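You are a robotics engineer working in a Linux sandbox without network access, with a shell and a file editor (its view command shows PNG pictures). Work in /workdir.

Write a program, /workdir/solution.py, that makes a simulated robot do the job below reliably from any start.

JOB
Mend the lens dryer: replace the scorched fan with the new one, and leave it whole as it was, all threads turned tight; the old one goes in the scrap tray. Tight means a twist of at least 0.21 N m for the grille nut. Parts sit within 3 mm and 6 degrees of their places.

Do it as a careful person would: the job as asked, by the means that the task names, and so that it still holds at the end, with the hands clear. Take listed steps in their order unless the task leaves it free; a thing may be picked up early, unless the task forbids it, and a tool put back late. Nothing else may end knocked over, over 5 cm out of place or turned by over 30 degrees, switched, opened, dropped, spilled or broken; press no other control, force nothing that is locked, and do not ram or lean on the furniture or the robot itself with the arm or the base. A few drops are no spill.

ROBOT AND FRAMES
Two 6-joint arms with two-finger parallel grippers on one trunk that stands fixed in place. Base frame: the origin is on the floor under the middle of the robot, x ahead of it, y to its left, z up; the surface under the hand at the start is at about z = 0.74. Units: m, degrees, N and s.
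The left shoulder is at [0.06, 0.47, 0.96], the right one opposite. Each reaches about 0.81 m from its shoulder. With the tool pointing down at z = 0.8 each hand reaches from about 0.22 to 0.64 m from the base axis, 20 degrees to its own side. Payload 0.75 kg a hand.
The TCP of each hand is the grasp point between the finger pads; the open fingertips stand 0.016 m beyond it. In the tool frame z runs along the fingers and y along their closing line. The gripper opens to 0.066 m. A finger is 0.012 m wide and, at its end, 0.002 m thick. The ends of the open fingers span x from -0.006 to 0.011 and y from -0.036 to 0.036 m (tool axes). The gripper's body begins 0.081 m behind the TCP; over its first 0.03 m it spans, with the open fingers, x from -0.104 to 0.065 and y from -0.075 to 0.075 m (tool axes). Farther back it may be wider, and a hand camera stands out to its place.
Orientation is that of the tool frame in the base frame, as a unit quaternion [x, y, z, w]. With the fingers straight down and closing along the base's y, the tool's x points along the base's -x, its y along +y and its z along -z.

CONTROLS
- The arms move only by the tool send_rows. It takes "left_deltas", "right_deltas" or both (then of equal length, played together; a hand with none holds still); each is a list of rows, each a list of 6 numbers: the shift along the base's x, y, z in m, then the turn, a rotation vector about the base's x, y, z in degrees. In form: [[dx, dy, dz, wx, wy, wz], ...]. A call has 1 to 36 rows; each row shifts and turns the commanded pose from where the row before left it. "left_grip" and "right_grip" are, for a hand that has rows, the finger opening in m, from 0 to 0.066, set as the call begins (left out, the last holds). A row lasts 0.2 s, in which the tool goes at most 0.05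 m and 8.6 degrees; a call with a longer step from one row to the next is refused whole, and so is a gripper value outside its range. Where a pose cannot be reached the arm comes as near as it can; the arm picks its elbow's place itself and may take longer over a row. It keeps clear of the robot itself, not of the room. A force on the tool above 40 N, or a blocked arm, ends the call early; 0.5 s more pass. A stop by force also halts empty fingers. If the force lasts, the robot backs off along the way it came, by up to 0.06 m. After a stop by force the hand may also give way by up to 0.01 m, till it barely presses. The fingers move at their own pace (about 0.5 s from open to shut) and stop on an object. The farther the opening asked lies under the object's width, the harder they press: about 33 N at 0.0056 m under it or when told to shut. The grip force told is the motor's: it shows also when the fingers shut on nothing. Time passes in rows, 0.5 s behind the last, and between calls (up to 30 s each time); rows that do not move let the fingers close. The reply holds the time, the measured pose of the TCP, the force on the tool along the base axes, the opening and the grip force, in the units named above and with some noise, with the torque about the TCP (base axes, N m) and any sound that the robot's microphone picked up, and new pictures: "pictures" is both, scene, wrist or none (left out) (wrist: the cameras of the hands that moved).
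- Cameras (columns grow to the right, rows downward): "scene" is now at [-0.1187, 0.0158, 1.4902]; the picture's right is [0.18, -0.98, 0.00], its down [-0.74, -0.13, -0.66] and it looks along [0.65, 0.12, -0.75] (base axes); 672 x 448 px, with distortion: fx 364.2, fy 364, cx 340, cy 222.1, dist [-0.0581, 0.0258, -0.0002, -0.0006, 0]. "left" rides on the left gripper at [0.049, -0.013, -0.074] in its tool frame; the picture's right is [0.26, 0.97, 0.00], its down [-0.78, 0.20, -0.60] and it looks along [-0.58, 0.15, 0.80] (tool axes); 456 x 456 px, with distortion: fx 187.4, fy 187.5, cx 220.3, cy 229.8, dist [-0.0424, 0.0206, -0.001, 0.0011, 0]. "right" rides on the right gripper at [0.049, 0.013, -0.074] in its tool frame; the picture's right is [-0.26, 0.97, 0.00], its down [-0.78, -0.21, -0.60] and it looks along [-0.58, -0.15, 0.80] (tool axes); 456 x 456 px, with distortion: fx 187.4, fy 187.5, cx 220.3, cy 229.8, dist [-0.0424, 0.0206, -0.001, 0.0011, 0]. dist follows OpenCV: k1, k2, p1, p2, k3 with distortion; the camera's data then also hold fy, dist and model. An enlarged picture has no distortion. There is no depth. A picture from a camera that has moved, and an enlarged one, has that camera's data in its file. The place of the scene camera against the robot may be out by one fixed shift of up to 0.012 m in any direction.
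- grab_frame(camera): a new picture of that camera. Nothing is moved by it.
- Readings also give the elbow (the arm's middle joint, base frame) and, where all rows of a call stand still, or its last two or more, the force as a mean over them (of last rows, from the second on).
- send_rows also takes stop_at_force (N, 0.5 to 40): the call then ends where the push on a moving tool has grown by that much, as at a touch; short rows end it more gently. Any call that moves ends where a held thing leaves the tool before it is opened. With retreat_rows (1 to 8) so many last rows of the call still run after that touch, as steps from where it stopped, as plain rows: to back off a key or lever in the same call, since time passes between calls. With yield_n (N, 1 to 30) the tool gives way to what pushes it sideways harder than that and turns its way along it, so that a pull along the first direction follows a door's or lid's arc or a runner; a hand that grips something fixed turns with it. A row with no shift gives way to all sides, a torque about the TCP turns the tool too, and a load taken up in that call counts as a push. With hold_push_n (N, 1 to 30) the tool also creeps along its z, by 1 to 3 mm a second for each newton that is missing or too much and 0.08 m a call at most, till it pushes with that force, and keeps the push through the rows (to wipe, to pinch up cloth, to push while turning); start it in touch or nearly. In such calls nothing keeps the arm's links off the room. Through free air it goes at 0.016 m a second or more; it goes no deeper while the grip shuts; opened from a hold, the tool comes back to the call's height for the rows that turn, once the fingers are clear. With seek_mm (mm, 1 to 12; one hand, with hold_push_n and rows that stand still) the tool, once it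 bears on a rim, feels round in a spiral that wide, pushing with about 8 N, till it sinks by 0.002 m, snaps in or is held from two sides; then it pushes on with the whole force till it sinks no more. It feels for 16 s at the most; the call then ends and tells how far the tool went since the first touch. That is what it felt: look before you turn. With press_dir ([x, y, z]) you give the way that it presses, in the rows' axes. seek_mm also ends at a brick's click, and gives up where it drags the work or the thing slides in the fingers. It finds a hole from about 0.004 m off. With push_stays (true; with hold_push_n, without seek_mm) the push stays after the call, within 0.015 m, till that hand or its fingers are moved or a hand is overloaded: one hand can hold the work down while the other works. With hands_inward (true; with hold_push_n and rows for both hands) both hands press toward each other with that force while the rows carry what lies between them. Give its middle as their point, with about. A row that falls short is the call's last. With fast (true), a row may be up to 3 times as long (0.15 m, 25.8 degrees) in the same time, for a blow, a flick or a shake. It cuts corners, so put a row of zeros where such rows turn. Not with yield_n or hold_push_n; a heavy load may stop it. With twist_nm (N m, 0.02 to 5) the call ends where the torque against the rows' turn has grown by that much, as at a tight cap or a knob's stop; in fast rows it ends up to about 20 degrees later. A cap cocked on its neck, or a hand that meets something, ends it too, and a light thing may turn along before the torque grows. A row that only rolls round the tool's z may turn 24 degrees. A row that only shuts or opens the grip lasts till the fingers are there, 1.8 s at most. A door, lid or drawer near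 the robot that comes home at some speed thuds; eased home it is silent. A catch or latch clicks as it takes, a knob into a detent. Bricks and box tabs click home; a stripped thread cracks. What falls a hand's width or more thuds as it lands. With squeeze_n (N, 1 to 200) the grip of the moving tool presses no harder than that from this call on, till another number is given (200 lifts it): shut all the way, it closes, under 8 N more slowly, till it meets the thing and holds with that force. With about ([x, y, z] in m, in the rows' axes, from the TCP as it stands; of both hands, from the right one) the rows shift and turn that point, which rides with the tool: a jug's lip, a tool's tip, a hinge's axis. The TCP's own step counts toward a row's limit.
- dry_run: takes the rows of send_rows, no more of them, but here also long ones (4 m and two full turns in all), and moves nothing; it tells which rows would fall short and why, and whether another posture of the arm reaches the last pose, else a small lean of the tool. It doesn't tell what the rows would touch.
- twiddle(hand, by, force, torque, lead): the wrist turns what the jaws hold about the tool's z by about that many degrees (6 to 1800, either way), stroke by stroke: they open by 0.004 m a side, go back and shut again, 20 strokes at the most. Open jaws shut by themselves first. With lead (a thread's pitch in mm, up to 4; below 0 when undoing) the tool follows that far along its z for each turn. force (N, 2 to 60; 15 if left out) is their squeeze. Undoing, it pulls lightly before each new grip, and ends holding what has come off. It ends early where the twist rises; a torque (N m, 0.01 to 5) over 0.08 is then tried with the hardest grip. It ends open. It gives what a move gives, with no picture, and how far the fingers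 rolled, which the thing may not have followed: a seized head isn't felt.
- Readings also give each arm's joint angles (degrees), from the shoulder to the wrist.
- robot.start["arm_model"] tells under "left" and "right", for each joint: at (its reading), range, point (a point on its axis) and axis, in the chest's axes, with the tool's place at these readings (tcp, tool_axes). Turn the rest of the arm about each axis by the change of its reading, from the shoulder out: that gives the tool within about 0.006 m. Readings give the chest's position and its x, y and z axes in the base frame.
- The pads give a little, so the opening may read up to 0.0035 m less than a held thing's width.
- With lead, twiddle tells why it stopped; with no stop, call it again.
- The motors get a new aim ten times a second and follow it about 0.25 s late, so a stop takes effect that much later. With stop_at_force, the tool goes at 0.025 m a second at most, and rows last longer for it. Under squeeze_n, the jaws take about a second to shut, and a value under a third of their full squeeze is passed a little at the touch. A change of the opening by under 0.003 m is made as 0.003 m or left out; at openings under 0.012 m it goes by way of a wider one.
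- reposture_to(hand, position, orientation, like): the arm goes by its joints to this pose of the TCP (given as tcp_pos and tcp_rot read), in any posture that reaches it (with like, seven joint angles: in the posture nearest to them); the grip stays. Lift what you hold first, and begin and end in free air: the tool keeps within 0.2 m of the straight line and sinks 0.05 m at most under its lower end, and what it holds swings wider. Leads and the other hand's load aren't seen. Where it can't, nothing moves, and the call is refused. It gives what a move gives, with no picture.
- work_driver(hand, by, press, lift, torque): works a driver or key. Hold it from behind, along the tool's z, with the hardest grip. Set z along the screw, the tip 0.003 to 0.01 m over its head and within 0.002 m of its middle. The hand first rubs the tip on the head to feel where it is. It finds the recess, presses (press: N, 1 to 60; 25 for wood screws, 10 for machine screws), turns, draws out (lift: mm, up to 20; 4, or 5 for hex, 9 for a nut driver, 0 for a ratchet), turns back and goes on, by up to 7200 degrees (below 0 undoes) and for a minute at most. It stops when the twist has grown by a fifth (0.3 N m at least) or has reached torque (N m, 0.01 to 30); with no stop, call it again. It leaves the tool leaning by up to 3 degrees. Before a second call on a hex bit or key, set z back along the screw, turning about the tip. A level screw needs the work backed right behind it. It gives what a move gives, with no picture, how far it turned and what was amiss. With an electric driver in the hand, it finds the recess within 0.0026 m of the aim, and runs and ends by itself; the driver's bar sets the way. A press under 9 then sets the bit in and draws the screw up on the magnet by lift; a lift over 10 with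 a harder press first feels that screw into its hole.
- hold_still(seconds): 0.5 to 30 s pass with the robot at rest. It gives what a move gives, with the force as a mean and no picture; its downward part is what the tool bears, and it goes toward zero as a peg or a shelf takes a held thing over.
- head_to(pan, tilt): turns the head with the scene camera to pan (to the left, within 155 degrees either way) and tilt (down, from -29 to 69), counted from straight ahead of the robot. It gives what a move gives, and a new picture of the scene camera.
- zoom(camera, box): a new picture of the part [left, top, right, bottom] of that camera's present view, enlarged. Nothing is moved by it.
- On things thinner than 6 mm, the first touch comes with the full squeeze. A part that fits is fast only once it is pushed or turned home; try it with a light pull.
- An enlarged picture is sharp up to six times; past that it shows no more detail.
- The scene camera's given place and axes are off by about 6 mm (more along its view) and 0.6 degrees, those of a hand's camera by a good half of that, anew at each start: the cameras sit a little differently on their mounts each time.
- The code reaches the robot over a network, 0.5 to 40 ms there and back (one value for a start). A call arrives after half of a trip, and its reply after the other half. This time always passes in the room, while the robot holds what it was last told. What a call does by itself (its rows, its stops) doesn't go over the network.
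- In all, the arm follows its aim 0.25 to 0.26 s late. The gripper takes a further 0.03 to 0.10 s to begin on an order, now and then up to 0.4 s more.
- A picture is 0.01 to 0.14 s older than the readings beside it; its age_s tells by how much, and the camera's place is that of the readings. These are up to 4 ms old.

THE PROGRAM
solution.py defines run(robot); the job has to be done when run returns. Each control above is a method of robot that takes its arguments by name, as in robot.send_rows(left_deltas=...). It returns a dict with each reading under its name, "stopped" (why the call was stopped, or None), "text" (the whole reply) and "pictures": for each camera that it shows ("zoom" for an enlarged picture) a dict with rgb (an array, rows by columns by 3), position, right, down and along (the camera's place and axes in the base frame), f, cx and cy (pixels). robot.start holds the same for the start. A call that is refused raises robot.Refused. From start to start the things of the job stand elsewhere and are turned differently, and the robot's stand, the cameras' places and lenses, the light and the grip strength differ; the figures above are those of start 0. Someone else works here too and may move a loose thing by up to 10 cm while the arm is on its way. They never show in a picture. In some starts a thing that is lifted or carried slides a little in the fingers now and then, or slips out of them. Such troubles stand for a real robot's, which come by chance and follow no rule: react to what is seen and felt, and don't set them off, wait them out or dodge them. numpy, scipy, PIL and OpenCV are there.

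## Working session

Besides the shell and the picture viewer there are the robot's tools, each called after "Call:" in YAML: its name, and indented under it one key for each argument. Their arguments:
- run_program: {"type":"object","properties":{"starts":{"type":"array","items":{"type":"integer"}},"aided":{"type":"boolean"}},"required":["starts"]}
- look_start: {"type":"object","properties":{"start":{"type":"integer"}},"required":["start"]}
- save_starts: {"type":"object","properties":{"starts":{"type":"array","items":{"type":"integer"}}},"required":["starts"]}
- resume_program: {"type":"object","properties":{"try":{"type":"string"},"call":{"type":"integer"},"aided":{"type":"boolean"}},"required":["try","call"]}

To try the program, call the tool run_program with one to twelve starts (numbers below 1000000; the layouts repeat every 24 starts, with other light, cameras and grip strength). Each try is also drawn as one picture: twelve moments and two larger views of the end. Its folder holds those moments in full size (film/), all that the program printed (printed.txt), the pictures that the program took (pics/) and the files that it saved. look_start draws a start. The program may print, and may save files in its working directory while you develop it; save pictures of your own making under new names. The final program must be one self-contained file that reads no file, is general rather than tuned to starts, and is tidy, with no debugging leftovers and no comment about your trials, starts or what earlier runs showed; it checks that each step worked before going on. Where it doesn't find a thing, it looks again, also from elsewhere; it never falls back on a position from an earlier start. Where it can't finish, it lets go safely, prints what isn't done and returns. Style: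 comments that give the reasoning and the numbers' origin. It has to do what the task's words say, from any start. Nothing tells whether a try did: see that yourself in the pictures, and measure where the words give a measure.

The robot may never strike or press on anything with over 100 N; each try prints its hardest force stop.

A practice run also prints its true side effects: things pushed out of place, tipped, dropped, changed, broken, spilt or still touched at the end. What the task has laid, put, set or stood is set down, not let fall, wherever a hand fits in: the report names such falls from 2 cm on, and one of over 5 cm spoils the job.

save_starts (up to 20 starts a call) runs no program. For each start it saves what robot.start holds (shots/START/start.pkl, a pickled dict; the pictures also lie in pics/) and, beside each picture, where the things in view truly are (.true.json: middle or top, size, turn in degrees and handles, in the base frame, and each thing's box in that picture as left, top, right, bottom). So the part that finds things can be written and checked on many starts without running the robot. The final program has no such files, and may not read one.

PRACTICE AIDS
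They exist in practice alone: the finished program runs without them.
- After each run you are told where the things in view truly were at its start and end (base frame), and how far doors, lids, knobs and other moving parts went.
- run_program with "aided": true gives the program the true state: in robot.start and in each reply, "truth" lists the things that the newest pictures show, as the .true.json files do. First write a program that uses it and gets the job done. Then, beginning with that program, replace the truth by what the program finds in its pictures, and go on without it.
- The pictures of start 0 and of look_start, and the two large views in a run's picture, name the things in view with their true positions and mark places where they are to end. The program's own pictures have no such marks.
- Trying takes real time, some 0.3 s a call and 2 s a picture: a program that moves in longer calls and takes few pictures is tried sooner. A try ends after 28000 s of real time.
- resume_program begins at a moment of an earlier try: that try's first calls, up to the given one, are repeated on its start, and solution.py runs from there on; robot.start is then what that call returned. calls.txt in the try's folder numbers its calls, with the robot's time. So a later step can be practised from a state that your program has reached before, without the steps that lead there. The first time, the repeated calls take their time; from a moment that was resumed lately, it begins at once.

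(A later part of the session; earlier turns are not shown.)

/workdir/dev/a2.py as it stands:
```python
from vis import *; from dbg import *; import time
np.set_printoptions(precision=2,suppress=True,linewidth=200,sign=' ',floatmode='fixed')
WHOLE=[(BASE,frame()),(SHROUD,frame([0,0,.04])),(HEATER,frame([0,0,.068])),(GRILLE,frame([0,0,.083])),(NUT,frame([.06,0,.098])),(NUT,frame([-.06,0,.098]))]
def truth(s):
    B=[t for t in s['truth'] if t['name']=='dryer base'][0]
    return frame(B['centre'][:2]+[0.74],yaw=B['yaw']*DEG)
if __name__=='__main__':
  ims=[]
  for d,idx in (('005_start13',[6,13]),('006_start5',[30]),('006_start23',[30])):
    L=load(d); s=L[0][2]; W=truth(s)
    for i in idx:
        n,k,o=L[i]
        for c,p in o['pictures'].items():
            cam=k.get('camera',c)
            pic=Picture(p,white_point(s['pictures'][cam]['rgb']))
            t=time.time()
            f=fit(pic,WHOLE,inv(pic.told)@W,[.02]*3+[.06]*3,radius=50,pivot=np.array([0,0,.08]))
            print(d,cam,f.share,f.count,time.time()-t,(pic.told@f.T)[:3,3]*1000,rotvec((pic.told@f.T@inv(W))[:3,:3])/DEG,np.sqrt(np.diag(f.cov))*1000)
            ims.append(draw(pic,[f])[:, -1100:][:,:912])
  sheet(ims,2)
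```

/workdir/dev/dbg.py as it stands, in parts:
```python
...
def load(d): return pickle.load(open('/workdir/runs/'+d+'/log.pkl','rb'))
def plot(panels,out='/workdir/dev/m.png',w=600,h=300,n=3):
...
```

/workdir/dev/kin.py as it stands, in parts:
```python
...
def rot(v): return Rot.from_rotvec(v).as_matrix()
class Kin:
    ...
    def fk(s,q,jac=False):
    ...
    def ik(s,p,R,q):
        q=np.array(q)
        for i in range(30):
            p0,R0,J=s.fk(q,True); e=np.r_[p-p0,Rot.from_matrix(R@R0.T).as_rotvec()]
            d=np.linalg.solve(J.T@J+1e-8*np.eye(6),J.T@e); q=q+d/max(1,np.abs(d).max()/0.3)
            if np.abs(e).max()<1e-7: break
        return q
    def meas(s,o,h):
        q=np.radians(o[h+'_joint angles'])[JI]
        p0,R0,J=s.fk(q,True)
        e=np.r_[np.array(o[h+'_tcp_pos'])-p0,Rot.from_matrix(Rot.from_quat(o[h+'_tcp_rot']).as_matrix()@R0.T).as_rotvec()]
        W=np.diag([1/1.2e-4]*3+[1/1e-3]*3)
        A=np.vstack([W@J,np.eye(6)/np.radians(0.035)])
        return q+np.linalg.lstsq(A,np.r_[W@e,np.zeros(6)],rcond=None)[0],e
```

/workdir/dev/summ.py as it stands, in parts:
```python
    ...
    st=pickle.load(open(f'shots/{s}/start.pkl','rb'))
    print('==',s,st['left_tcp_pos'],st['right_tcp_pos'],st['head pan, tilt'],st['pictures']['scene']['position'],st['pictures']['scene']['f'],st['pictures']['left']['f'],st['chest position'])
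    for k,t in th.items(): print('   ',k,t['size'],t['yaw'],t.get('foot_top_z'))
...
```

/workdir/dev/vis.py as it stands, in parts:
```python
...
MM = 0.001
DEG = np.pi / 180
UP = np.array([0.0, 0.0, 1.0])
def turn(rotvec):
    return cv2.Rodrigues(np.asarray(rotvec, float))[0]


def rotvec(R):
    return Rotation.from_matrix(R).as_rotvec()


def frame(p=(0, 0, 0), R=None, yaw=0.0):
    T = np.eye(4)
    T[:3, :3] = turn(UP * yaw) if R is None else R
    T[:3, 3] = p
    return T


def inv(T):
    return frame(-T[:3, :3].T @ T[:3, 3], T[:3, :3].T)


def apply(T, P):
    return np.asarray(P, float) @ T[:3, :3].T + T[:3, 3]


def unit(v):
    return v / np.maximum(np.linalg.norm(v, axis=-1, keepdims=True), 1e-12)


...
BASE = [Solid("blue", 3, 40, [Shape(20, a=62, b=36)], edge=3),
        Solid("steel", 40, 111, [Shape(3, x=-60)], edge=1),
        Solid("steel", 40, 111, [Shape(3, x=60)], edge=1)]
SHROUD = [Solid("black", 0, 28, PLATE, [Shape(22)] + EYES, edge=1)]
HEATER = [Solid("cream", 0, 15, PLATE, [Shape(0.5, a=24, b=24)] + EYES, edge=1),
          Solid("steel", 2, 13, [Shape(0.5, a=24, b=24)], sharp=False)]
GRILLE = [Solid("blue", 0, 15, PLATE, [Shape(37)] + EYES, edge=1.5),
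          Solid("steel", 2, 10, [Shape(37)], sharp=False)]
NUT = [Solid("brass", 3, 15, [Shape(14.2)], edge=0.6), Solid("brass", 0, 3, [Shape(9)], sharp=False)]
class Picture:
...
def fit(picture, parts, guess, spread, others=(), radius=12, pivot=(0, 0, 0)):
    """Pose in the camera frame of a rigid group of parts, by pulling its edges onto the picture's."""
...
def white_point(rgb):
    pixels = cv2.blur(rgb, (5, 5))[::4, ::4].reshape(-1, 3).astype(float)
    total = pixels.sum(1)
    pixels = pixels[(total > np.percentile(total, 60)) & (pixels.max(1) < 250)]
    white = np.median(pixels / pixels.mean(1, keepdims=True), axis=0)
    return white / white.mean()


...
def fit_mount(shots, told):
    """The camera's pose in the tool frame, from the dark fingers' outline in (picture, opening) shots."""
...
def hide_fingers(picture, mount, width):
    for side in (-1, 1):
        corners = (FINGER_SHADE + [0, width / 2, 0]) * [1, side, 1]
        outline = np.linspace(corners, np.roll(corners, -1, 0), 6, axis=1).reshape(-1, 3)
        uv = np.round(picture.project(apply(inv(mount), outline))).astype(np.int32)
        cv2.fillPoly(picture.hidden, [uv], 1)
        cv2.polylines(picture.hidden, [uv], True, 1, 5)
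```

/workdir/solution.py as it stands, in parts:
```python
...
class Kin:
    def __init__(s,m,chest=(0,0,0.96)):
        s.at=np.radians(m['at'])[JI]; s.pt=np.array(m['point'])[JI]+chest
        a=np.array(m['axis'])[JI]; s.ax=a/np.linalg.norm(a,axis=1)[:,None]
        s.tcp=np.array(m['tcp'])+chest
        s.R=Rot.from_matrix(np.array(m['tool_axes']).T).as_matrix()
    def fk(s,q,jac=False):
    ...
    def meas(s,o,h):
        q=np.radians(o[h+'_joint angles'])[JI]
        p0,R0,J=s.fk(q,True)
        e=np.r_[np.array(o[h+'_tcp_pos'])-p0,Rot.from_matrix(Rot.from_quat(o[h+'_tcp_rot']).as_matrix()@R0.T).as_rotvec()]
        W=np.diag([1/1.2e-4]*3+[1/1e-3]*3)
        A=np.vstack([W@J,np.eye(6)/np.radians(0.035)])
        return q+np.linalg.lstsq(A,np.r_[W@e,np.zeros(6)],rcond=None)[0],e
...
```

View /workdir/dev/m.png

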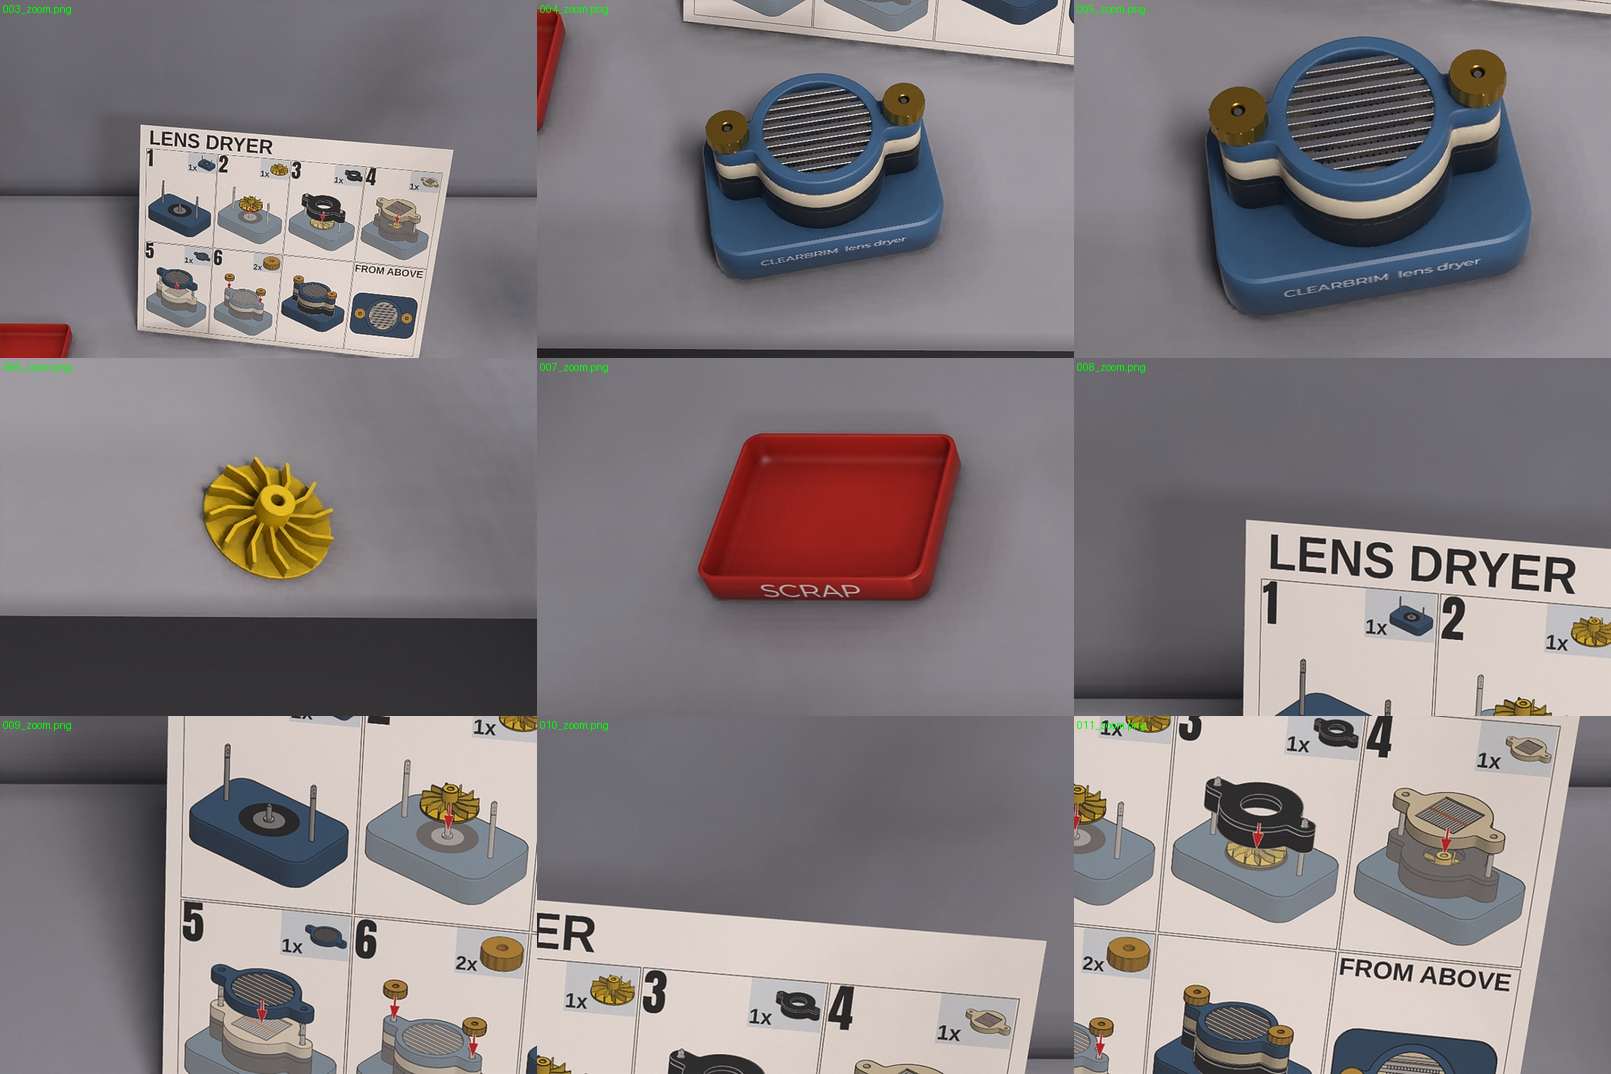

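```bash
cd /workdir/dev; cat > a8.py <<'EOF'
from a2 import *; from kin import Kin,rot
from scipy.optimize import least_squares
def points(K,q):
    R=np.eye(3); t=np.zeros(3); A=[];P=[]
    for i in range(6):
        A.append(R@K.ax[i]); P.append(R@K.pt[i]+t)
        Ri=rot(K.ax[i]*(q[i]-K.at[i])); t=t+R@(K.pt[i]-Ri@K.pt[i]); R=R@Ri
    return np.array(A),np.array(P),R@K.tcp+t,R@K.R
rec=[]
for d in ('007_start1','007_start12'):
    L=load(d); s=L[0][2]
    for h in ('left','right'):
        K=Kin(s['arm_model'][h]); p=K.tcp+[0,0,.009]; R=np.diag([-1.,1,-1])
        for n,k,o in L[1:]:
            if h+'_deltas' in k:
                for r in k[h+'_deltas']: p=p+r[:3]; R=rot(np.radians(r[3:]))@R
                q=K.meas(o,h)[0]; qc=K.ik(p,R,q); J=K.fk(q,True)[2]
                A,P,tcp,Rt=points(K,q)
                g=lambda c:(np.cross(c-P,[0,0,-1])*A).sum(1)
                rec.append((d+h,qc-q,J.T@np.r_[o[h+'_contact_force'],o[h+'_torque']],g(P[2]),g(P[4]),g(tcp),g(tcp+Rt[:,0])-g(tcp)))
names=sorted({r[0] for r in rec})
for j in range(6):
    y=np.array([r[1][j] for r in rec])/DEG
    X=np.array([[r[2][j],r[3][j]*(j==1),r[4][j]*(j in(1,2)),r[5][j]*(j in (3,4)),r[6][j]*(j in (3,4))]+[r[0]==n for n in names] for r in rec],float)
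    c=np.linalg.lstsq(X,y,rcond=None)[0]
    X2=X.copy(); X2[:,0]=y; c2=np.linalg.lstsq(X2,X[:,0],rcond=None)[0]
    print(j,np.round(c,3).tolist(),'res',(y-X@c).std().round(3),'of',y.std().round(3),'inverse',round(1/c2[0],3),len(y))
EOF
python3 a8.py
```

```text
0 [-0.497, -0.0, -0.0, -0.0, -0.0, 0.03, 0.45, 0.641, 0.102] res 0.361 of 0.463 inverse -4.345 246
1 [-0.364, -0.965, -3.877, 0.0, -0.0, 0.774, -1.607, 0.719, 0.506] res 0.685 of 1.402 inverse -1.933 246
2 [-0.245, 0.0, 5.455, 0.0, 0.0, -2.369, 2.389, -3.273, -1.305] res 1.182 of 2.485 inverse -3.286 246
3 [-0.042, -0.0, 0.0, 320.252, 0.017, 0.063, 0.196, 0.192, 0.137] res 0.064 of 0.395 inverse -3.096 246
4 [-0.018, 0.0, -0.0, 20.686, 0.459, 0.931, -1.842, 1.483, 0.022] res 0.716 of 1.483 inverse -40.154 246
5 [-3.629, -0.0, -0.0, 0.0, 0.0, 0.106, -2.026, 1.459, 0.677] res 0.499 of 1.411 inverse -14.979 246
```

```bash
cd /workdir/dev; cat > a8.py <<'EOF'
from a2 import *; from kin import Kin,rot
def points(K,q):
    R=np.eye(3); t=np.zeros(3); A=[];P=[]
    for i in range(6):
        A.append(R@K.ax[i]); P.append(R@K.pt[i]+t)
        Ri=rot(K.ax[i]*(q[i]-K.at[i])); t=t+R@(K.pt[i]-Ri@K.pt[i]); R=R@Ri
    return np.array(A),np.array(P),R@K.tcp+t,R@K.R
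D=[]
for d in ('007_start1','007_start12'):
    L=load(d); s=L[0][2]
    for h in ('left','right'):
        K=Kin(s['arm_model'][h]); p=np.zeros(3); R=np.eye(3); rec=[]
        for n,k,o in L[1:]:
            if h+'_deltas' in k:
                for r in k[h+'_deltas']: p=p+r[:3]; R=rot(np.radians(r[3:]))@R
                rec.append((p,R,K.meas(o,h)[0],np.r_[o[h+'_contact_force'],o[h+'_torque']],'pictures' in k))
        ii=[i for i,r in enumerate(rec) if r[4]]
        D.append((K,rec[ii[0]:ii[-1]+3]))
init=np.zeros((4,6)); init[:,2]=.009
for it in range(3):
    X=[];Y=[]
    for i,(K,rec) in enumerate(D):
        for p,R,q,w,_ in rec:
            qc=K.ik(K.tcp+init[i,:3]+p,R@rot(init[i,3:])@np.diag([-1.,1,-1]),q); J=K.fk(q,True)[2]; Jc=np.linalg.inv(K.fk(qc,True)[2])
            A,P,tcp,Rt=points(K,q)
            g=lambda c:(np.cross(c-P,[0,0,-1])*A).sum(1)
            E=np.eye(6); I=np.zeros((6,24)); I[:,6*i:6*i+3]=Jc[:,:3]; I[:,6*i+3:6*i+6]=Jc[:,3:]@R
            tau=J.T@w
            X.append(np.c_[np.diag(tau),g(P[2])*E[1],g(P[4])*E[1],g(P[4])*E[2],g(tcp)*E[3],g(tcp)*E[4],(g(tcp+Rt[:,0])-g(tcp))*E[3],(g(tcp+Rt[:,0])-g(tcp))*E[4],-I]); Y.append(qc-q)
    X=np.array(X);Y=np.array(Y); W=np.array([1,1,1,1,.5,.5])
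    c=np.linalg.lstsq((X*W[:,None]).reshape(-1,X.shape[2]),(Y*W).ravel(),rcond=None)[0]
    init+=c[13:].reshape(4,6)
    print(np.round(1/c[:6],1).tolist(),np.round(c[6:13],4).tolist()); print('res',(Y-X@c).std(0)/DEG,'without tau',(Y-X[:,:,6:]@c[6:]).std(0)/DEG,'tau',np.array([X[:,j,j].std() for j in range(6)]))
print(init*1000)
r=(Y-X[:,:,6:]@c[6:])/DEG
plot([(str(j),[(X[:,j,j],r[:,j],0)]) for j in range(6)],w=450,h=260)
EOF
python3 a8.py
```

```text
[-99.9, -144.4, -251.5, -416.6, 3050.5, -19.4] [-0.0487, -0.0059, -0.0545, 3.9681, 0.0159, -0.0071, -0.0024]
res [ 0.29  0.45  0.40  0.14  0.38  0.40] without tau [ 0.33  0.58  0.51  0.14  0.38  0.47] tau [ 0.26  0.93  1.36  0.19  0.84  0.08]
[-99.6, -143.5, -253.3, -408.0, 9306.1, -19.0] [-0.0327, -0.0191, -0.0318, 3.9179, 0.1695, -0.0068, -0.0002]
res [ 0.29  0.45  0.40  0.13  0.38  0.40] without tau [ 0.33  0.58  0.50  0.14  0.38  0.47] tau [ 0.26  0.93  1.36  0.19  0.84  0.08]
[-99.6, -143.5, -253.3, -407.6, 9833.8, -19.0] [-0.0319, -0.0196, -0.031, 3.9174, 0.1749, -0.0068, -0.0002]
res [ 0.29  0.45  0.40  0.13  0.38  0.41] without tau [ 0.33  0.58  0.50  0.14  0.38  0.47] tau [ 0.26  0.93  1.36  0.19  0.84  0.08]
[[  2.70   6.67   0.42   4.98  12.82 -17.16]
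 [  2.19   0.12   9.03   0.13   5.27  10.61]
 [ -0.38   1.25   5.87   0.55   4.35  -2.90]
 [  9.61   5.37   9.15  -0.98  11.04 -42.32]]
```

View /workdir/dev/m.png

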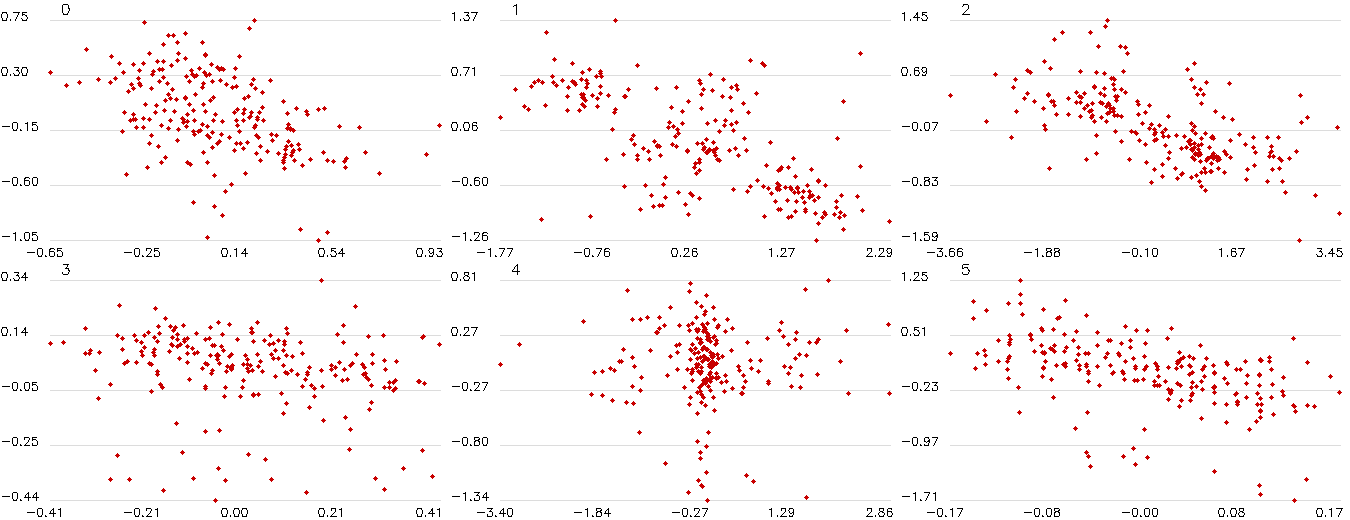

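```bash
cd /workdir; sed -n '1,30p;53,130p' runs/008_start12/printed.txt | cut -c1-150
```

```text
0  0.00 [-0.05  0.00  0.02  0.02 -0.08 -0.09] [ 0.30 -0.09 -0.09] [-1.6, 0.1, 0.4] [0.01, 0.0, -0.1]
0  0.00 [-0.06  0.01  0.02  0.02 -0.08 -0.09] [ 0.40 -0.19 -0.19] [-1.1, -1.4, 0.3] [-0.04, 0.03, -0.08]
0  0.00 [-0.06  0.02  0.02  0.02 -0.09 -0.09] [ 0.40 -0.19 -0.29] [-1.2, -0.4, 0.0] [0.04, 0.03, -0.11]
0  0.00 [-0.07  0.03  0.02  0.01 -0.09 -0.09] [ 0.40 -0.29 -0.39] [-1.7, -0.3, 1.5] [0.0, 0.03, -0.03]
4  0.08 [-0.07  0.06  0.00  0.01 -0.08 -0.09] [ 0.40 -0.29 -0.49] [-2.2, -1.3, 1.5] [0.0, 0.02, -0.05]
4  0.16 [-0.08  0.06 -0.02  0.01 -0.09 -0.10] [ 0.70 -0.29 -0.39] [-1.3, -0.5, 1.3] [-0.03, 0.08, -0.08]
4  0.24 [-0.08  0.07 -0.02  0.01 -0.09 -0.10] [ 0.70 -0.29 -0.49] [-0.1, -0.7, 1.7] [-0.03, 0.06, -0.07]
4  0.32 [-0.11  0.21 -0.01  0.09  0.41 -0.21] [-0.80 -1.59 -1.79] [-7.4, -4.5, -0.3] [0.04, -0.08, -0.05]
4  0.40 [-0.11  0.30 -0.10  0.09  0.50 -0.21] [-0.80 -1.59 -2.09] [-4.9, -3.0, 1.0] [-0.09, -0.01, -0.04]
4  0.48 [-0.12  0.29 -0.08  0.09  0.43 -0.22] [-0.70 -1.59 -2.09] [-2.6, -2.4, 1.2] [-0.09, 0.04, -0.01]
4  0.56 [-0.13  0.30 -0.09  0.09  0.42 -0.22] [-0.60 -1.59 -2.09] [-3.2, -0.7, 1.3] [-0.09, 0.0, -0.04]
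4  0.48 [-0.13  0.30 -0.09  0.09  0.42 -0.22] [-0.60 -1.59 -2.09] [-2.8, -1.6, -0.3] [-0.1, 0.06, -0.05]
4  0.40 [-0.13  0.30 -0.09  0.09  0.42 -0.22] [-0.50 -1.59 -2.09] [-2.1, -2.5, 0.2] [-0.1, 0.05, -0.03]
4  0.32 [-0.13  0.30 -0.09  0.09  0.42 -0.22] [-0.50 -1.59 -2.09] [-4.4, -3.5, 0.3] [-0.01, -0.13, -0.06]
4  0.24 [-0.12  0.33 -0.18 -0.11  0.50 -0.20] [-0.10 -1.89 -1.99] [-4.5, -4.1, 0.8] [-0.02, 0.09, -0.02]
4  0.16 [-0.12  0.33 -0.19 -0.12  0.50 -0.20] [-0.00 -1.89 -1.89] [-4.9, -4.3, 0.6] [0.0, 0.09, -0.02]
4  0.08 [-0.12  0.33 -0.20 -0.12  0.49 -0.20] [ 0.10 -1.79 -1.89] [-5.2, -4.6, 0.2] [0.02, 0.1, -0.03]
4  0.00 [-0.12  0.34 -0.20 -0.00  0.06 -0.21] [ 1.00 -0.59 -2.09] [-2.5, -1.6, 0.3] [-0.05, 0.02, -0.05]
4 -0.08 [-0.11  0.35 -0.21  0.00  0.05 -0.21] [ 1.00 -0.49 -2.09] [-3.1, -2.4, 0.5] [-0.08, 0.01, -0.01]
4 -0.16 [-0.12  0.37 -0.26 -0.00  0.08 -0.21] [ 1.10 -0.49 -2.09] [-4.2, -3.0, 1.3] [-0.07, -0.03, -0.05]
4 -0.24 [-0.12  0.40 -0.29 -0.00  0.09 -0.21] [ 1.10 -0.49 -2.09] [-3.4, -2.3, 0.7] [-0.07, 0.03, -0.03]
4 -0.32 [-0.13  0.40 -0.30 -0.00  0.08 -0.21] [ 1.20 -0.49 -2.09] [-6.1, -3.5, 0.9] [-0.06, -0.03, -0.04]
4 -0.40 [-0.16  0.38 -0.30  0.02 -0.30 -0.19] [ 2.30  0.31 -1.89] [-3.9, -1.1, 0.9] [-0.1, 0.02, -0.04]
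4 -0.32 [-0.15  0.40 -0.30 -0.00 -0.20 -0.21] [ 2.10  0.11 -1.99] [-4.1, -3.0, 0.5] [0.05, -0.06, -0.02]
4 -0.24 [-0.14  0.39 -0.30 -0.00 -0.20 -0.21] [ 2.00  0.11 -1.99] [-3.9, -2.8, -0.2] [0.06, -0.07, -0.03]
4 -0.16 [-0.15  0.40 -0.30 -0.00 -0.20 -0.21] [ 2.10  0.11 -1.99] [-2.9, -2.5, -0.1] [0.1, -0.07, -0.03]
4 -0.08 [-0.15  0.40 -0.30 -0.00 -0.20 -0.21] [ 2.10  0.11 -1.99] [-2.8, -1.8, 0.9] [0.04, -0.05, -0.07]
4  0.00 [-0.15  0.40 -0.31 -0.01 -0.21 -0.22] [ 2.20  0.11 -1.99] [1.4, 2.2, 0.6] [-0.01, 0.09, -0.04]
3  0.08 [-0.15  0.40 -0.30 -0.01 -0.20 -0.22] [ 2.10  0.01 -2.09] [1.4, 1.0, 0.8] [0.07, -0.04, -0.01]
3  0.16 [-0.15  0.41 -0.29 -0.01 -0.21 -0.22] [ 2.10  0.01 -2.19] [0.7, 1.3, 0.2] [0.01, -0.02, -0.03]
0  0.08 [-0.21  0.49 -0.31 -0.01 -0.01 -0.27] [ 1.90 -0.79 -2.79] [0.3, 0.8, 0.2] [0.02, -0.08, -0.05]
0  0.16 [-0.21  0.49 -0.31 -0.01 -0.01 -0.27] [ 1.90 -0.79 -2.79] [0.2, 1.1, -0.4] [0.0, -0.05, -0.02]
0  0.24 [-0.21  0.50 -0.31 -0.01 -0.02 -0.27] [ 1.90 -0.79 -2.89] [0.4, 0.2, 1.2] [-0.03, -0.01, 0.01]
0  0.32 [-0.20  0.51 -0.32  0.00  0.08 -0.27] [ 1.60 -0.89 -2.89] [-2.3, -2.4, 0.3] [0.01, -0.07, 0.03]
0  0.40 [-0.20  0.51 -0.32  0.00  0.08 -0.27] [ 1.60 -0.89 -2.89] [-2.2, -1.4, -0.5] [-0.04, 0.0, 0.11]
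0  0.48 [-0.16  0.52 -0.37  0.01  0.51 -0.29] [ 0.30 -1.49 -2.69] [-4.8, -4.3, -0.6] [0.1, -0.06, -0.03]
0  0.56 [-0.06  0.52 -0.38 -0.00  0.52 -0.27] [-0.10 -0.79 -2.59] [-4.0, -3.7, 0.5] [0.1, -0.04, -0.03]
0  0.48 [-0.05  0.51 -0.38 -0.02  0.50 -0.30] [-0.10 -0.79 -2.59] [-5.8, -5.2, 0.6] [0.0, -0.01, 0.01]
0  0.40 [-0.04  0.52 -0.39 -0.02  0.50 -0.30] [-0.10 -0.69 -2.59] [-4.3, -3.8, 1.1] [0.03, 0.02, -0.07]
0  0.32 [-0.04  0.51 -0.40 -0.02  0.50 -0.30] [-0.00 -0.59 -2.49] [-7.1, -5.2, -0.9] [0.05, 0.0, -0.09]
0  0.24 [-0.03  0.51 -0.40 -0.01  0.10 -0.29] [ 1.00  0.41 -2.49] [-0.2, -0.2, 1.0] [-0.14, 0.02, -0.05]
0  0.16 [-0.03  0.52 -0.40 -0.01  0.10 -0.29] [ 1.00  0.41 -2.59] [-1.8, 0.1, 0.6] [-0.07, 0.05, 0.03]
0  0.08 [-0.02  0.53 -0.43 -0.02  0.06 -0.29] [ 1.20  0.61 -2.59] [2.0, 1.1, 0.8] [-0.08, 0.04, -0.05]
0  0.00 [-0.03  0.53 -0.40 -0.02 -0.01 -0.29] [ 1.30  0.61 -2.69] [1.0, 2.6, 1.2] [-0.1, -0.01, -0.07]
0 -0.08 [-0.06  0.52 -0.40  0.02 -0.01 -0.41] [ 1.30  0.51 -2.69] [-2.3, -1.7, 0.8] [-0.07, 0.0, -0.09]
0 -0.16 [-0.09  0.52 -0.38  0.02  0.20 -0.42] [ 0.80 -0.29 -2.69] [-4.4, -3.1, -0.7] [0.12, -0.06, 0.08]
0 -0.24 [-0.09  0.52 -0.37 -0.00  0.21 -0.41] [ 0.80 -0.39 -2.69] [-4.8, -2.8, 0.8] [0.06, -0.01, 0.07]
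0 -0.32 [-0.17  0.52 -0.39  0.00  0.21 -0.41] [ 1.30 -0.79 -2.69] [-3.3, -2.5, 0.8] [-0.01, 0.06, 0.03]
0 -0.40 [-0.22  0.54 -0.42 -0.00  0.21 -0.39] [ 1.70 -1.09 -2.59] [-3.8, -2.4, 1.0] [0.05, 0.08, -0.02]
0 -0.32 [-0.24  0.57 -0.48  0.02  0.24 -0.40] [ 1.80 -1.09 -2.59] [-4.2, -3.2, 0.8] [0.02, 0.0, 0.01]
0 -0.24 [-0.25  0.57 -0.48  0.01  0.24 -0.40] [ 1.90 -1.19 -2.59] [-3.2, -1.5, 0.2] [0.1, -0.02, 0.0]
0 -0.16 [-0.26  0.58 -0.49  0.01  0.31 -0.40] [ 1.80 -1.29 -2.59] [-4.1, -3.0, -0.1] [0.07, -0.06, 0.02]
0 -0.08 [-0.25  0.58 -0.49  0.02  0.33 -0.40] [ 1.70 -1.29 -2.59] [-5.5, -4.3, -0.4] [0.08, -0.02, 0.07]
0  0.00 [-0.26  0.58 -0.50  0.02  0.32 -0.40] [ 1.80 -1.29 -2.59] [-6.1, -4.6, -0.1] [0.06, -0.04, 0.08]
1  0.15 [-0.25  0.59 -0.50  0.02  0.09 -0.40] [ 2.30 -0.69 -2.69] [-2.4, -2.2, 0.8] [-0.01, 0.03, 0.02]
1  0.30 [-0.25  0.60 -0.52  0.02  0.07 -0.40] [ 2.50 -0.59 -2.79] [-0.5, -1.2, 2.5] [-0.05, 0.07, -0.01]
1  0.45 [-0.25  0.61 -0.50  0.01 -0.10 -0.40] [ 2.90 -0.29 -2.89] [1.9, 2.6, 2.7] [-0.02, 0.1, 0.02]
1  0.60 [-0.28  0.81 -0.52 -0.10  0.08 -0.40] [ 2.70 -1.29 -4.59] [-3.2, -3.1, 0.5] [0.11, -0.05, 0.05]
1  0.75 [-0.27  0.83 -0.51 -0.09  0.08 -0.40] [ 2.60 -1.29 -4.79] [-1.2, 0.0, 2.3] [0.01, 0.11, 0.05]
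1  0.90 [-0.28  0.92 -0.48  0.01  0.01 -0.41] [ 2.30 -1.19 -5.69] [1.5, 1.7, 3.3] [-0.1, 0.01, 0.02]
1  1.05 [-0.27  0.93 -0.30  0.02 -0.20 -0.41] [ 2.10 -1.19 -6.69] [1.4, 1.5, 1.6] [-0.12, 0.0, -0.04]
1  1.20 [-0.27  1.33 -0.27 -0.17 -0.00 -0.39] [  1.30  -2.69 -10.39] [-4.1, -4.2, 0.5] [0.07, 0.0, 0.03]
1  1.05 [-0.28  1.37 -0.30 -0.17  0.10 -0.39] [  1.10  -2.89 -10.49] [-6.0, -4.9, 0.4] [0.13, -0.06, 0.0]
1  0.90 [-0.24  1.41 -0.32 -0.18  0.28 -0.38] [  0.60  -2.99 -10.79] [-5.2, -5.1, 0.3] [0.08, 0.02, 0.09]
1  0.75 [-0.24  1.42 -0.30 -0.11 -0.02 -0.39] [  1.10  -2.29 -10.99] [0.7, 1.6, 0.7] [-0.13, 0.02, 0.03]
1  0.60 [-0.23  1.42 -0.31 -0.10  0.07 -0.39] [  0.90  -2.39 -10.99] [1.4, 2.0, -1.3] [0.0, -0.13, -0.02]
1  0.45 [-0.23  1.41 -0.32 -0.09  0.17 -0.39] [  0.60  -2.49 -10.79] [1.3, 1.7, -0.6] [-0.09, 0.05, 0.01]
1  0.30 [-0.23  1.39 -0.31 -0.09  0.19 -0.39] [  0.50  -2.59 -10.69] [-0.2, -1.7, -1.6] [-0.02, -0.11, 0.0]
1  0.15 [-0.24  1.38 -0.31 -0.08  0.08 -0.39] [  0.80  -2.39 -10.59] [0.2, -0.3, -1.7] [-0.06, 0.03, 0.0]
1  0.00 [-0.23  1.38 -0.31 -0.07  0.08 -0.39] [  0.80  -2.29 -10.49] [2.5, 1.9, -2.6] [0.03, -0.04, 0.01]
1 -0.15 [-0.24  1.38 -0.39 -0.09  0.40 -0.39] [  0.30  -2.89 -10.09] [-3.4, -2.9, -2.7] [0.04, -0.03, 0.01]
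1 -0.30 [-0.24  1.26 -0.37 -0.03 -0.01 -0.39] [ 1.40 -1.69 -9.29] [6.9, 5.8, -1.7] [-0.11, 0.05, -0.02]
1 -0.45 [-0.24  1.25 -0.37 -0.03 -0.00 -0.39] [ 1.40 -1.69 -9.19] [4.6, 4.2, -2.4] [-0.01, -0.08, -0.02]
1 -0.60 [-0.24  1.22 -0.39 -0.02  0.32 -0.39] [ 0.70 -2.29 -8.69] [0.0, -0.3, -3.9] [0.02, -0.13, -0.01]
1 -0.75 [-0.23  1.17 -0.41 -0.00  0.31 -0.39] [ 0.70 -2.09 -8.19] [1.5, 2.3, -2.6] [-0.04, 0.02, 0.0]
1 -0.90 [-0.25  1.00 -0.40  0.01  0.38 -0.40] [ 0.80 -2.19 -6.79] [0.8, 1.7, -3.7] [-0.01, -0.11, -0.04]
2  0.15 [-0.21  0.88 -0.48  0.00  0.33 -0.39] [ 1.10 -1.49 -5.29] [5.8, 4.3, -1.8] [-0.08, 0.07, -0.02]
2  0.30 [-0.25  0.80 -0.45  0.02  0.13 -0.40] [ 1.70 -1.19 -4.79] [7.2, 6.1, -1.4] [-0.1, 0.05, -0.02]
2  0.45 [-0.24  0.70 -0.30  0.02 -0.01 -0.40] [ 1.60 -1.19 -4.69] [8.8, 7.1, -1.0] [-0.1, 0.0, -0.06]
2  0.60 [-0.26  0.62 -0.09  0.10  0.09 -0.41] [ 0.60 -1.99 -4.99] [4.4, 4.4, -2.4] [-0.03, -0.08, -0.02]
2  0.75 [-0.26  0.60 -0.01  0.11  0.09 -0.41] [ 0.30 -2.19 -5.19] [8.4, 6.5, -0.3] [-0.1, 0.04, -0.02]
2  0.90 [-0.25  0.49  0.63  0.12 -0.36 -0.41] [-1.10 -3.09 -7.29] [8.3, 7.4, -0.9] [-0.04, 0.04, -0.02]
2  1.05 [-0.27  0.41  0.73  0.14  0.02 -0.38] [-2.40 -4.29 -7.09] [2.8, 1.6, -2.4] [-0.06, 0.02, -0.07]
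2  1.20 [-0.26  0.40  0.83  0.15 -0.29 -0.38] [-2.00 -3.89 -7.49] [7.2, 6.3, -0.7] [-0.02, 0.12, 0.0]
2  1.05 [-0.26  0.39  0.83  0.15 -0.28 -0.38] [-2.10 -3.89 -7.39] [4.4, 4.1, -2.0] [0.06, 0.01, -0.02]
2  0.90 [-0.26  0.39  0.81  0.14  0.00 -0.38] [-2.70 -4.49 -7.29] [0.7, 1.6, -2.0] [0.05, -0.05, 0.0]
2  0.75 [-0.27  0.37  0.80  0.15  0.11 -0.38] [-2.90 -4.69 -7.09] [-1.2, 0.0, -2.0] [0.08, -0.04, -0.01]
2  0.60 [-0.28  0.37  0.78 -0.08  0.02 -0.40] [-1.90 -4.99 -6.89] [-0.9, -0.3, -1.8] [0.06, 0.03, 0.07]
2  0.45 [-0.28  0.34  0.72 -0.08  0.11 -0.40] [-1.90 -4.99 -6.49] [-1.2, -1.9, -4.1] [0.11, -0.06, 0.05]
2  0.30 [-0.27  0.34  0.53 -0.01  0.00 -0.40] [-1.10 -3.89 -5.59] [-0.4, 0.4, -2.1] [-0.1, 0.02, -0.05]
2  0.15 [-0.26  0.32  0.51 -0.01  0.00 -0.40] [-1.00 -3.69 -5.29] [-1.9, -1.7, -2.1] [0.01, -0.08, 0.01]
2  0.00 [-0.27  0.33  0.23 -0.00  0.02 -0.41] [ 0.10 -2.99 -3.99] [-0.3, -0.1, -2.7] [-0.11, 0.06, -0.03]
2 -0.15 [-0.27  0.28 -0.10  0.01  0.12 -0.41] [ 1.20 -1.99 -1.89] [-2.3, -2.3, -3.4] [0.03, -0.08, -0.01]
2 -0.30 [-0.27  0.28 -0.20 -0.00  0.20 -0.40] [ 1.40 -1.89 -1.39] [-2.6, -2.7, -2.1] [-0.01, -0.12, -0.04]
2 -0.45 [-0.26  0.28 -0.38 -0.17  0.11 -0.39] [ 2.60 -1.49 -0.59] [-3.1, -2.1, -2.3] [0.0, 0.04, 0.02]
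2 -0.60 [-0.26  0.25 -0.53 -0.18  0.10 -0.39] [ 3.40 -0.89  0.51] [-3.4, -2.1, -2.9] [0.09, -0.04, 0.05]
2 -0.75 [-0.27  0.23 -0.81  0.10  0.26 -0.41] [ 3.60  0.31  1.91] [-2.6, -1.9, -2.7] [-0.08, -0.03, -0.08]
2 -0.90 [-0.27  0.25 -0.89 -0.08  0.18 -0.40] [ 4.40  0.31  2.11] [-2.5, -2.6, -2.3] [-0.01, 0.12, -0.03]
```

```bash
cd /workdir/dev; cat > arm.py <<'EOF'


def tool_down(heading):
    """Tool axes with the fingers down and the hand camera looking along the heading."""
    return turn(UP * heading) @ np.diag([-1.0, 1.0, -1.0])


def heading_of(v):
    return np.arctan2(v[1], v[0])


def wrap(angle):
    return (angle + np.pi) % (2 * np.pi) - np.pi


def raised(T, dz):
    return frame(UP * dz) @ T


def between(A, B, share):
    return frame(A[:3, 3] + share * (B[:3, 3] - A[:3, 3]), turn(share * rotvec(B[:3, :3] @ A[:3, :3].T)) @ A[:3, :3])


class Trouble(Exception):
    """A step did not come off; the job looks at the table afresh and goes on from what it finds."""


class Arm:
    JOINTS = [0, 1, 3, 4, 5, 6]
    PLAY = np.array([0.31, 0.6, 0.38, 0.14, 0.0, 0.28]) * DEG
    SLACK = np.array([0.1, 0.25, 0.25, 0.1, 0.2, 0.1]) * DEG

    def __init__(self, robot, side):
        self.robot, self.side = robot, side
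        model, chest = robot.start["arm_model"][side], np.array(robot.start["chest position"])
        self.rest = np.array(model["at"])[self.JOINTS] * DEG
        self.limits = np.array(model["range"])[self.JOINTS] * DEG
        self.points = np.array(model["point"])[self.JOINTS] + chest
        self.axes = unit(np.array(model["axis"])[self.JOINTS])
        self.tool = frame(model["tcp"] + chest, Rotation.from_matrix(np.transpose(model["tool_axes"])).as_matrix())
        self.shoulder = self.points[1]
        self.shift, self.skew = np.zeros(3), np.eye(3)
        self.read(robot.start)
        self.aim = self.q - self.sag(self.q)

    def chain(self, q):
        """The tool's pose as it would be read at these joint angles, and each joint's axis and point."""
        T, axes, points = np.eye(4), [], []
        for axis, point, angle in zip(self.axes, self.points, q - self.rest):
            axes.append(T[:3, :3] @ axis)
            points.append(apply(T, point))
            R = turn(axis * angle)
            T = T @ frame(point - R @ point, R)
        return T @ self.tool, np.array(axes), np.array(points)

    def jacobian(self, q, point=(0, 0, 0)):
        T, axes, points = self.chain(q)
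        return T, np.vstack([np.cross(axes, apply(T, point) - points).T, axes.T])

    def solve(self, goal, q):
        for _ in range(40):
            T, J = self.jacobian(q)
            miss = np.r_[goal[:3, 3] - T[:3, 3], rotvec(goal[:3, :3] @ T[:3, :3].T)]
            if np.abs(miss).max() < 1e-6:
                return q
            step = np.linalg.solve(J.T @ J + 1e-8 * np.eye(6), J.T @ miss)
            q = q + step / max(1, np.abs(step).max() / 0.3)
        raise Trouble(f"the {self.side} hand does not reach {goal[:3, 3].round(3)}")

    def sag(self, q):
        T, axes, points = self.chain(q)
        torque = np.zeros(6)
        for joints, mass, at in ((2, 0.84, points[2]), (3, 1.38, points[4]), (6, 0.7, apply(T, [0.005, 0, -0.1]))):
            torque[:joints] += (np.cross(at - points, -9.81 * mass * UP) * axes).sum(1)[:joints]
        return torque * [0, 0.00198, 0.00152, 0.0078, 0.036, 0]

    def read(self, reply):
        self.reply = reply
        value = lambda name: np.array(reply[f"{self.side}_{name}"])
        q = value("joint angles")[self.JOINTS] * DEG
        T, J = self.jacobian(q)
        miss = np.r_[value("tcp_pos") - T[:3, 3], rotvec(Rotation.from_quat(value("tcp_rot")).as_matrix() @ T[:3, :3].T)]
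        weight = 1 / np.repeat([0.12 * MM, 0.06 * DEG], 3)
        A = J * weight[:, None]
        self.q = q + np.linalg.solve(A.T @ A + np.eye(6) / (0.035 * DEG) ** 2, A.T @ (weight * miss))
        self.force, self.torque, self.width = value("contact_force"), value("torque"), float(value("width"))

    @property
    def pose(self):
        T = self.chain(self.q)[0]
        return frame(T[:3, 3] + self.shift, self.skew @ T[:3, :3])

    def correct(self, pose):
        T = self.chain(self.q)[0]
        self.shift, self.skew = pose[:3, 3] - T[:3, 3], pose[:3, :3] @ T[:3, :3].T

    def joints_for(self, pose, near):
        return self.solve(frame(pose[:3, 3] - self.shift, self.skew.T @ pose[:3, :3]), near)

    def send(self, rows, grip=None, **options):
        options[f"{self.side}_deltas"] = (np.array(rows) / [1, 1, 1, DEG, DEG, DEG]).tolist()
        if grip is not None:
            options[f"{self.side}_grip"] = float(grip)
        self.read(self.robot.send_rows(**options))
        return self.reply["stopped"]

    def play(self, aims, **options):
        poses = [self.chain(aim)[0] for aim in [self.aim] + aims]
        rows = []
        for A, B in zip(poses, poses[1:]):
            row = np.r_[B[:3, 3] - A[:3, 3], rotvec(B[:3, :3] @ A[:3, :3].T)]
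            pieces = 1 + int(max(np.linalg.norm(row[:3]) / 0.049, np.linalg.norm(row[3:]) / (8.5 * DEG)))
            rows += [row / pieces] * pieces
        self.aim = aims[-1]
        for k in range(0, len(rows), 36):
            if self.send(rows[k:k + 36], **options):
                self.forget()
                return self.reply["stopped"]

    def forget(self):
        self.aim = self.q - self.sag(self.q)

    def wind(self):
        """How far the aim leads each joint. In free air friction bounds that, which mends a lost aim."""
        neutral = self.q - self.sag(self.q)
        wind = np.clip(self.aim - neutral, -self.PLAY - self.SLACK, self.PLAY + self.SLACK)
        self.aim = neutral + wind
        return wind

    def follow(self, path, **options):
        wind, aims = self.wind(), []
        for before, q in zip([self.q] + path, path):
            wind = np.clip(wind + 2.5 * (q - before), -self.PLAY, self.PLAY)
            aims.append(q - self.sag(q) + wind)
        return self.play(aims, **options)

    def move(self, goal, speed=0.1, **options):
        """A straight line to the goal, easing in and out."""
        start = self.pose
        seconds = max(np.linalg.norm(goal[:3, 3] - start[:3, 3]) / speed,
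                      np.linalg.norm(rotvec(goal[:3, :3] @ start[:3, :3].T)) / (35 * DEG))
        count = int(np.ceil(seconds / 0.2)) + 1
        pace = np.minimum(np.minimum(np.arange(count), np.arange(count)[::-1]) + 1, 2.5)
        path = [self.q]
        for share in np.cumsum(pace) / pace.sum():
            path.append(self.joints_for(between(start, goal, share), path[-1]))
        return self.follow(path[1:], **options)

    def nudge(self, shift=(0, 0, 0), spin=(0, 0, 0), rows=1, **options):
        """Shift and turn the aim itself: for moves in touch with something."""
        T = self.chain(self.aim)[0]
        self.aim = self.solve(frame(T[:3, 3] + shift, turn(spin) @ T[:3, :3]), self.aim)
        if self.send([np.r_[shift, spin] / rows] * rows, **options):
            self.forget()
        return self.reply["stopped"]

    def steer(self, goal, point, sink=0.0, **options):
        """Bring a point of the tool over its place in the goal, by the nearly frictionless wrist alone."""
        pose, J = self.pose, self.jacobian(self.q, point)[1]
        miss = np.r_[self.skew.T @ (apply(goal, point) - apply(pose, point)) * [1, 1, 0], rotvec(goal[:3, :3] @ pose[:3, :3].T)]
        step = np.r_[0, 0, 0, np.linalg.solve(J[np.ix_([0, 1, 5], [3, 4, 5])], miss[[0, 1, 5]])]
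        step += np.linalg.solve(J, np.r_[self.skew.T @ UP * -sink, 0, 0, 0])
        wind = self.wind()
        bound = np.maximum(self.PLAY, np.abs(wind))
        lead = np.where(self.PLAY > 0, np.clip(wind + 2.5 * step, -bound, bound) - wind, 0)
        return self.play([self.aim + step + lead], **options)

    def settle(self, goal, point=(0, 0, 0), tolerance=0.5 * MM, **options):
        for _ in range(8):
            pose = self.pose
            miss, spin = apply(goal, point) - apply(pose, point), rotvec(goal[:3, :3] @ pose[:3, :3].T)
            note('   settle', miss / MM, spin / DEG)
            if np.linalg.norm(miss[:2]) > 3.5 * MM or abs(miss[2]) > 2.5 * MM or np.linalg.norm(spin[:2]) > 1.2 * DEG:
                self.move(goal, 0.03, **options)
            elif np.linalg.norm(miss[:2]) > tolerance or abs(spin[2]) > tolerance / 0.1:
                self.steer(goal, point, **options)
            else:
                break
EOF
cat > devlib.py <<'EOF'


import pickle, time, os, traceback
np.set_printoptions(precision=2, suppress=True, linewidth=200, floatmode='fixed')
LOG = []
def note(*a): print(*a)
class Rec:
    def __init__(s, robot):
        s._r = robot; s.start = dict(robot.start); s.Refused = robot.Refused; LOG.append(('start', {}, s.start))
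    def __getattr__(s, name):
        def f(**k):
            o = getattr(s._r, name)(**k); LOG.append((name, k, o))
            ex = [l for l in o['text'].split('\n') if l.strip() and not l.startswith(('left', 'right', 'time', 'chest', 'head', 'pictures', 'truth'))]
            if ex and name not in ('zoom', 'grab_frame', 'head_to'): print('  #%d %s:' % (len(LOG) - 1, name), ' | '.join(ex)[:500])
            return o
        return f
def show(arm, tag=''):
    T = arm.pose
    print('#%d' % (len(LOG) - 1), tag, arm.side[0], 't%.0f' % arm.reply['time'], T[:3, 3] / MM, 'tilt', T[:2, 2] / DEG, 'az %.1f' % (heading_of(-T[:3, 0]) / DEG), 'F', arm.force, 'T', arm.torque, 'w %.1f' % (arm.width / MM), arm.reply[arm.side + '_gripper_force'])
def truths(o, names=None):
    for t in o.get('truth', []):
        if 'centre' in t and (names is None or any(n in t['name'] for n in names)):
            print('   truth', t['name'], t['centre'], t['yaw'], t.get('tilt'))
def run(robot):
    r = Rec(robot)
    try: main(r)
    except Exception: print(traceback.format_exc()[-900:])
    finally: pickle.dump(LOG, open('log.pkl', 'wb'))
EOF
cat > e5.py <<'EOF'
WHOLE=[(BASE,frame()),(SHROUD,frame([0,0,.04])),(HEATER,frame([0,0,.068])),(GRILLE,frame([0,0,.083])),(NUT,frame([.06,0,.098])),(NUT,frame([-.06,0,.098]))]
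def setup(robot):
    arms={h:Arm(robot,h) for h in ('left','right')}
    for h,a in arms.items():
        d=robot.start['pictures'][h]; a.white=white_point(d['rgb']); p=Picture(d,a.white)
        a.mount,n=fit_mount([(p,a.width)],inv(a.pose)@p.told)
    return arms
def shot(arm):
    p=Picture(arm.robot.grab_frame(camera=arm.side)['pictures'][arm.side],arm.white); hide_fingers(p,arm.mount,arm.width); return p
def calib(arm,W,parts=WHOLE,radius=40):
    p=shot(arm)
    f=fit(p,parts,inv(arm.pose@arm.mount)@W,[.02]*3+[.06]*3,radius=radius,pivot=np.array([0,0,.08]))
    arm.correct(W@inv(f.T)@inv(arm.mount)); print('calib',arm.side,'%.2f'%f.share,arm.shift/MM,rotvec(arm.skew)/DEG)
def main(robot):
    print(os.getcwd(), os.path.exists('/workdir/dev/vis.py'))
    arms=setup(robot); L,R=arms['left'],arms['right']
    B=[t for t in robot.start['truth'] if t['name']=='dryer base'][0]
    W=frame(B['centre'][:2]+[0.74],yaw=B['yaw']*DEG); az=B['yaw']*DEG
    R.move(frame([0.3,-0.38,1.0],tool_down(20*DEG)),0.2)
    robot.head_to(pan=0,tilt=55)
    G=frame(apply(W,[-.06,0,.098+.0185]),tool_down(az))
    L.move(raised(G,.05),0.15); calib(L,W)
    L.settle(raised(G,.022)); calib(L,W); L.settle(raised(G,.022))
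    L.move(G,0.03,grip=0.044); L.settle(G); calib(L,W); L.settle(G); show(L)
    L.nudge(rows=3,grip=0,pictures='wrist'); show(L)
    for i in range(8):
        o=robot.twiddle(hand='left',by=-180,force=25,lead=-1.0); L.read(o); show(L,'twiddled')
        o2=robot.grab_frame(camera='left'); truths(o2,['base','nut'])
        if L.width<0.031: break
    print(o['text'])
EOF
cat > build.sh <<'EOF'
#!/bin/bash
cd /workdir/dev; cat vis.py arm.py devlib.py "$@" > ../solution.py; python3 -m py_compile ../solution.py
EOF
chmod +x build.sh; ./build.sh e5.py
```

```text
(no output)
```

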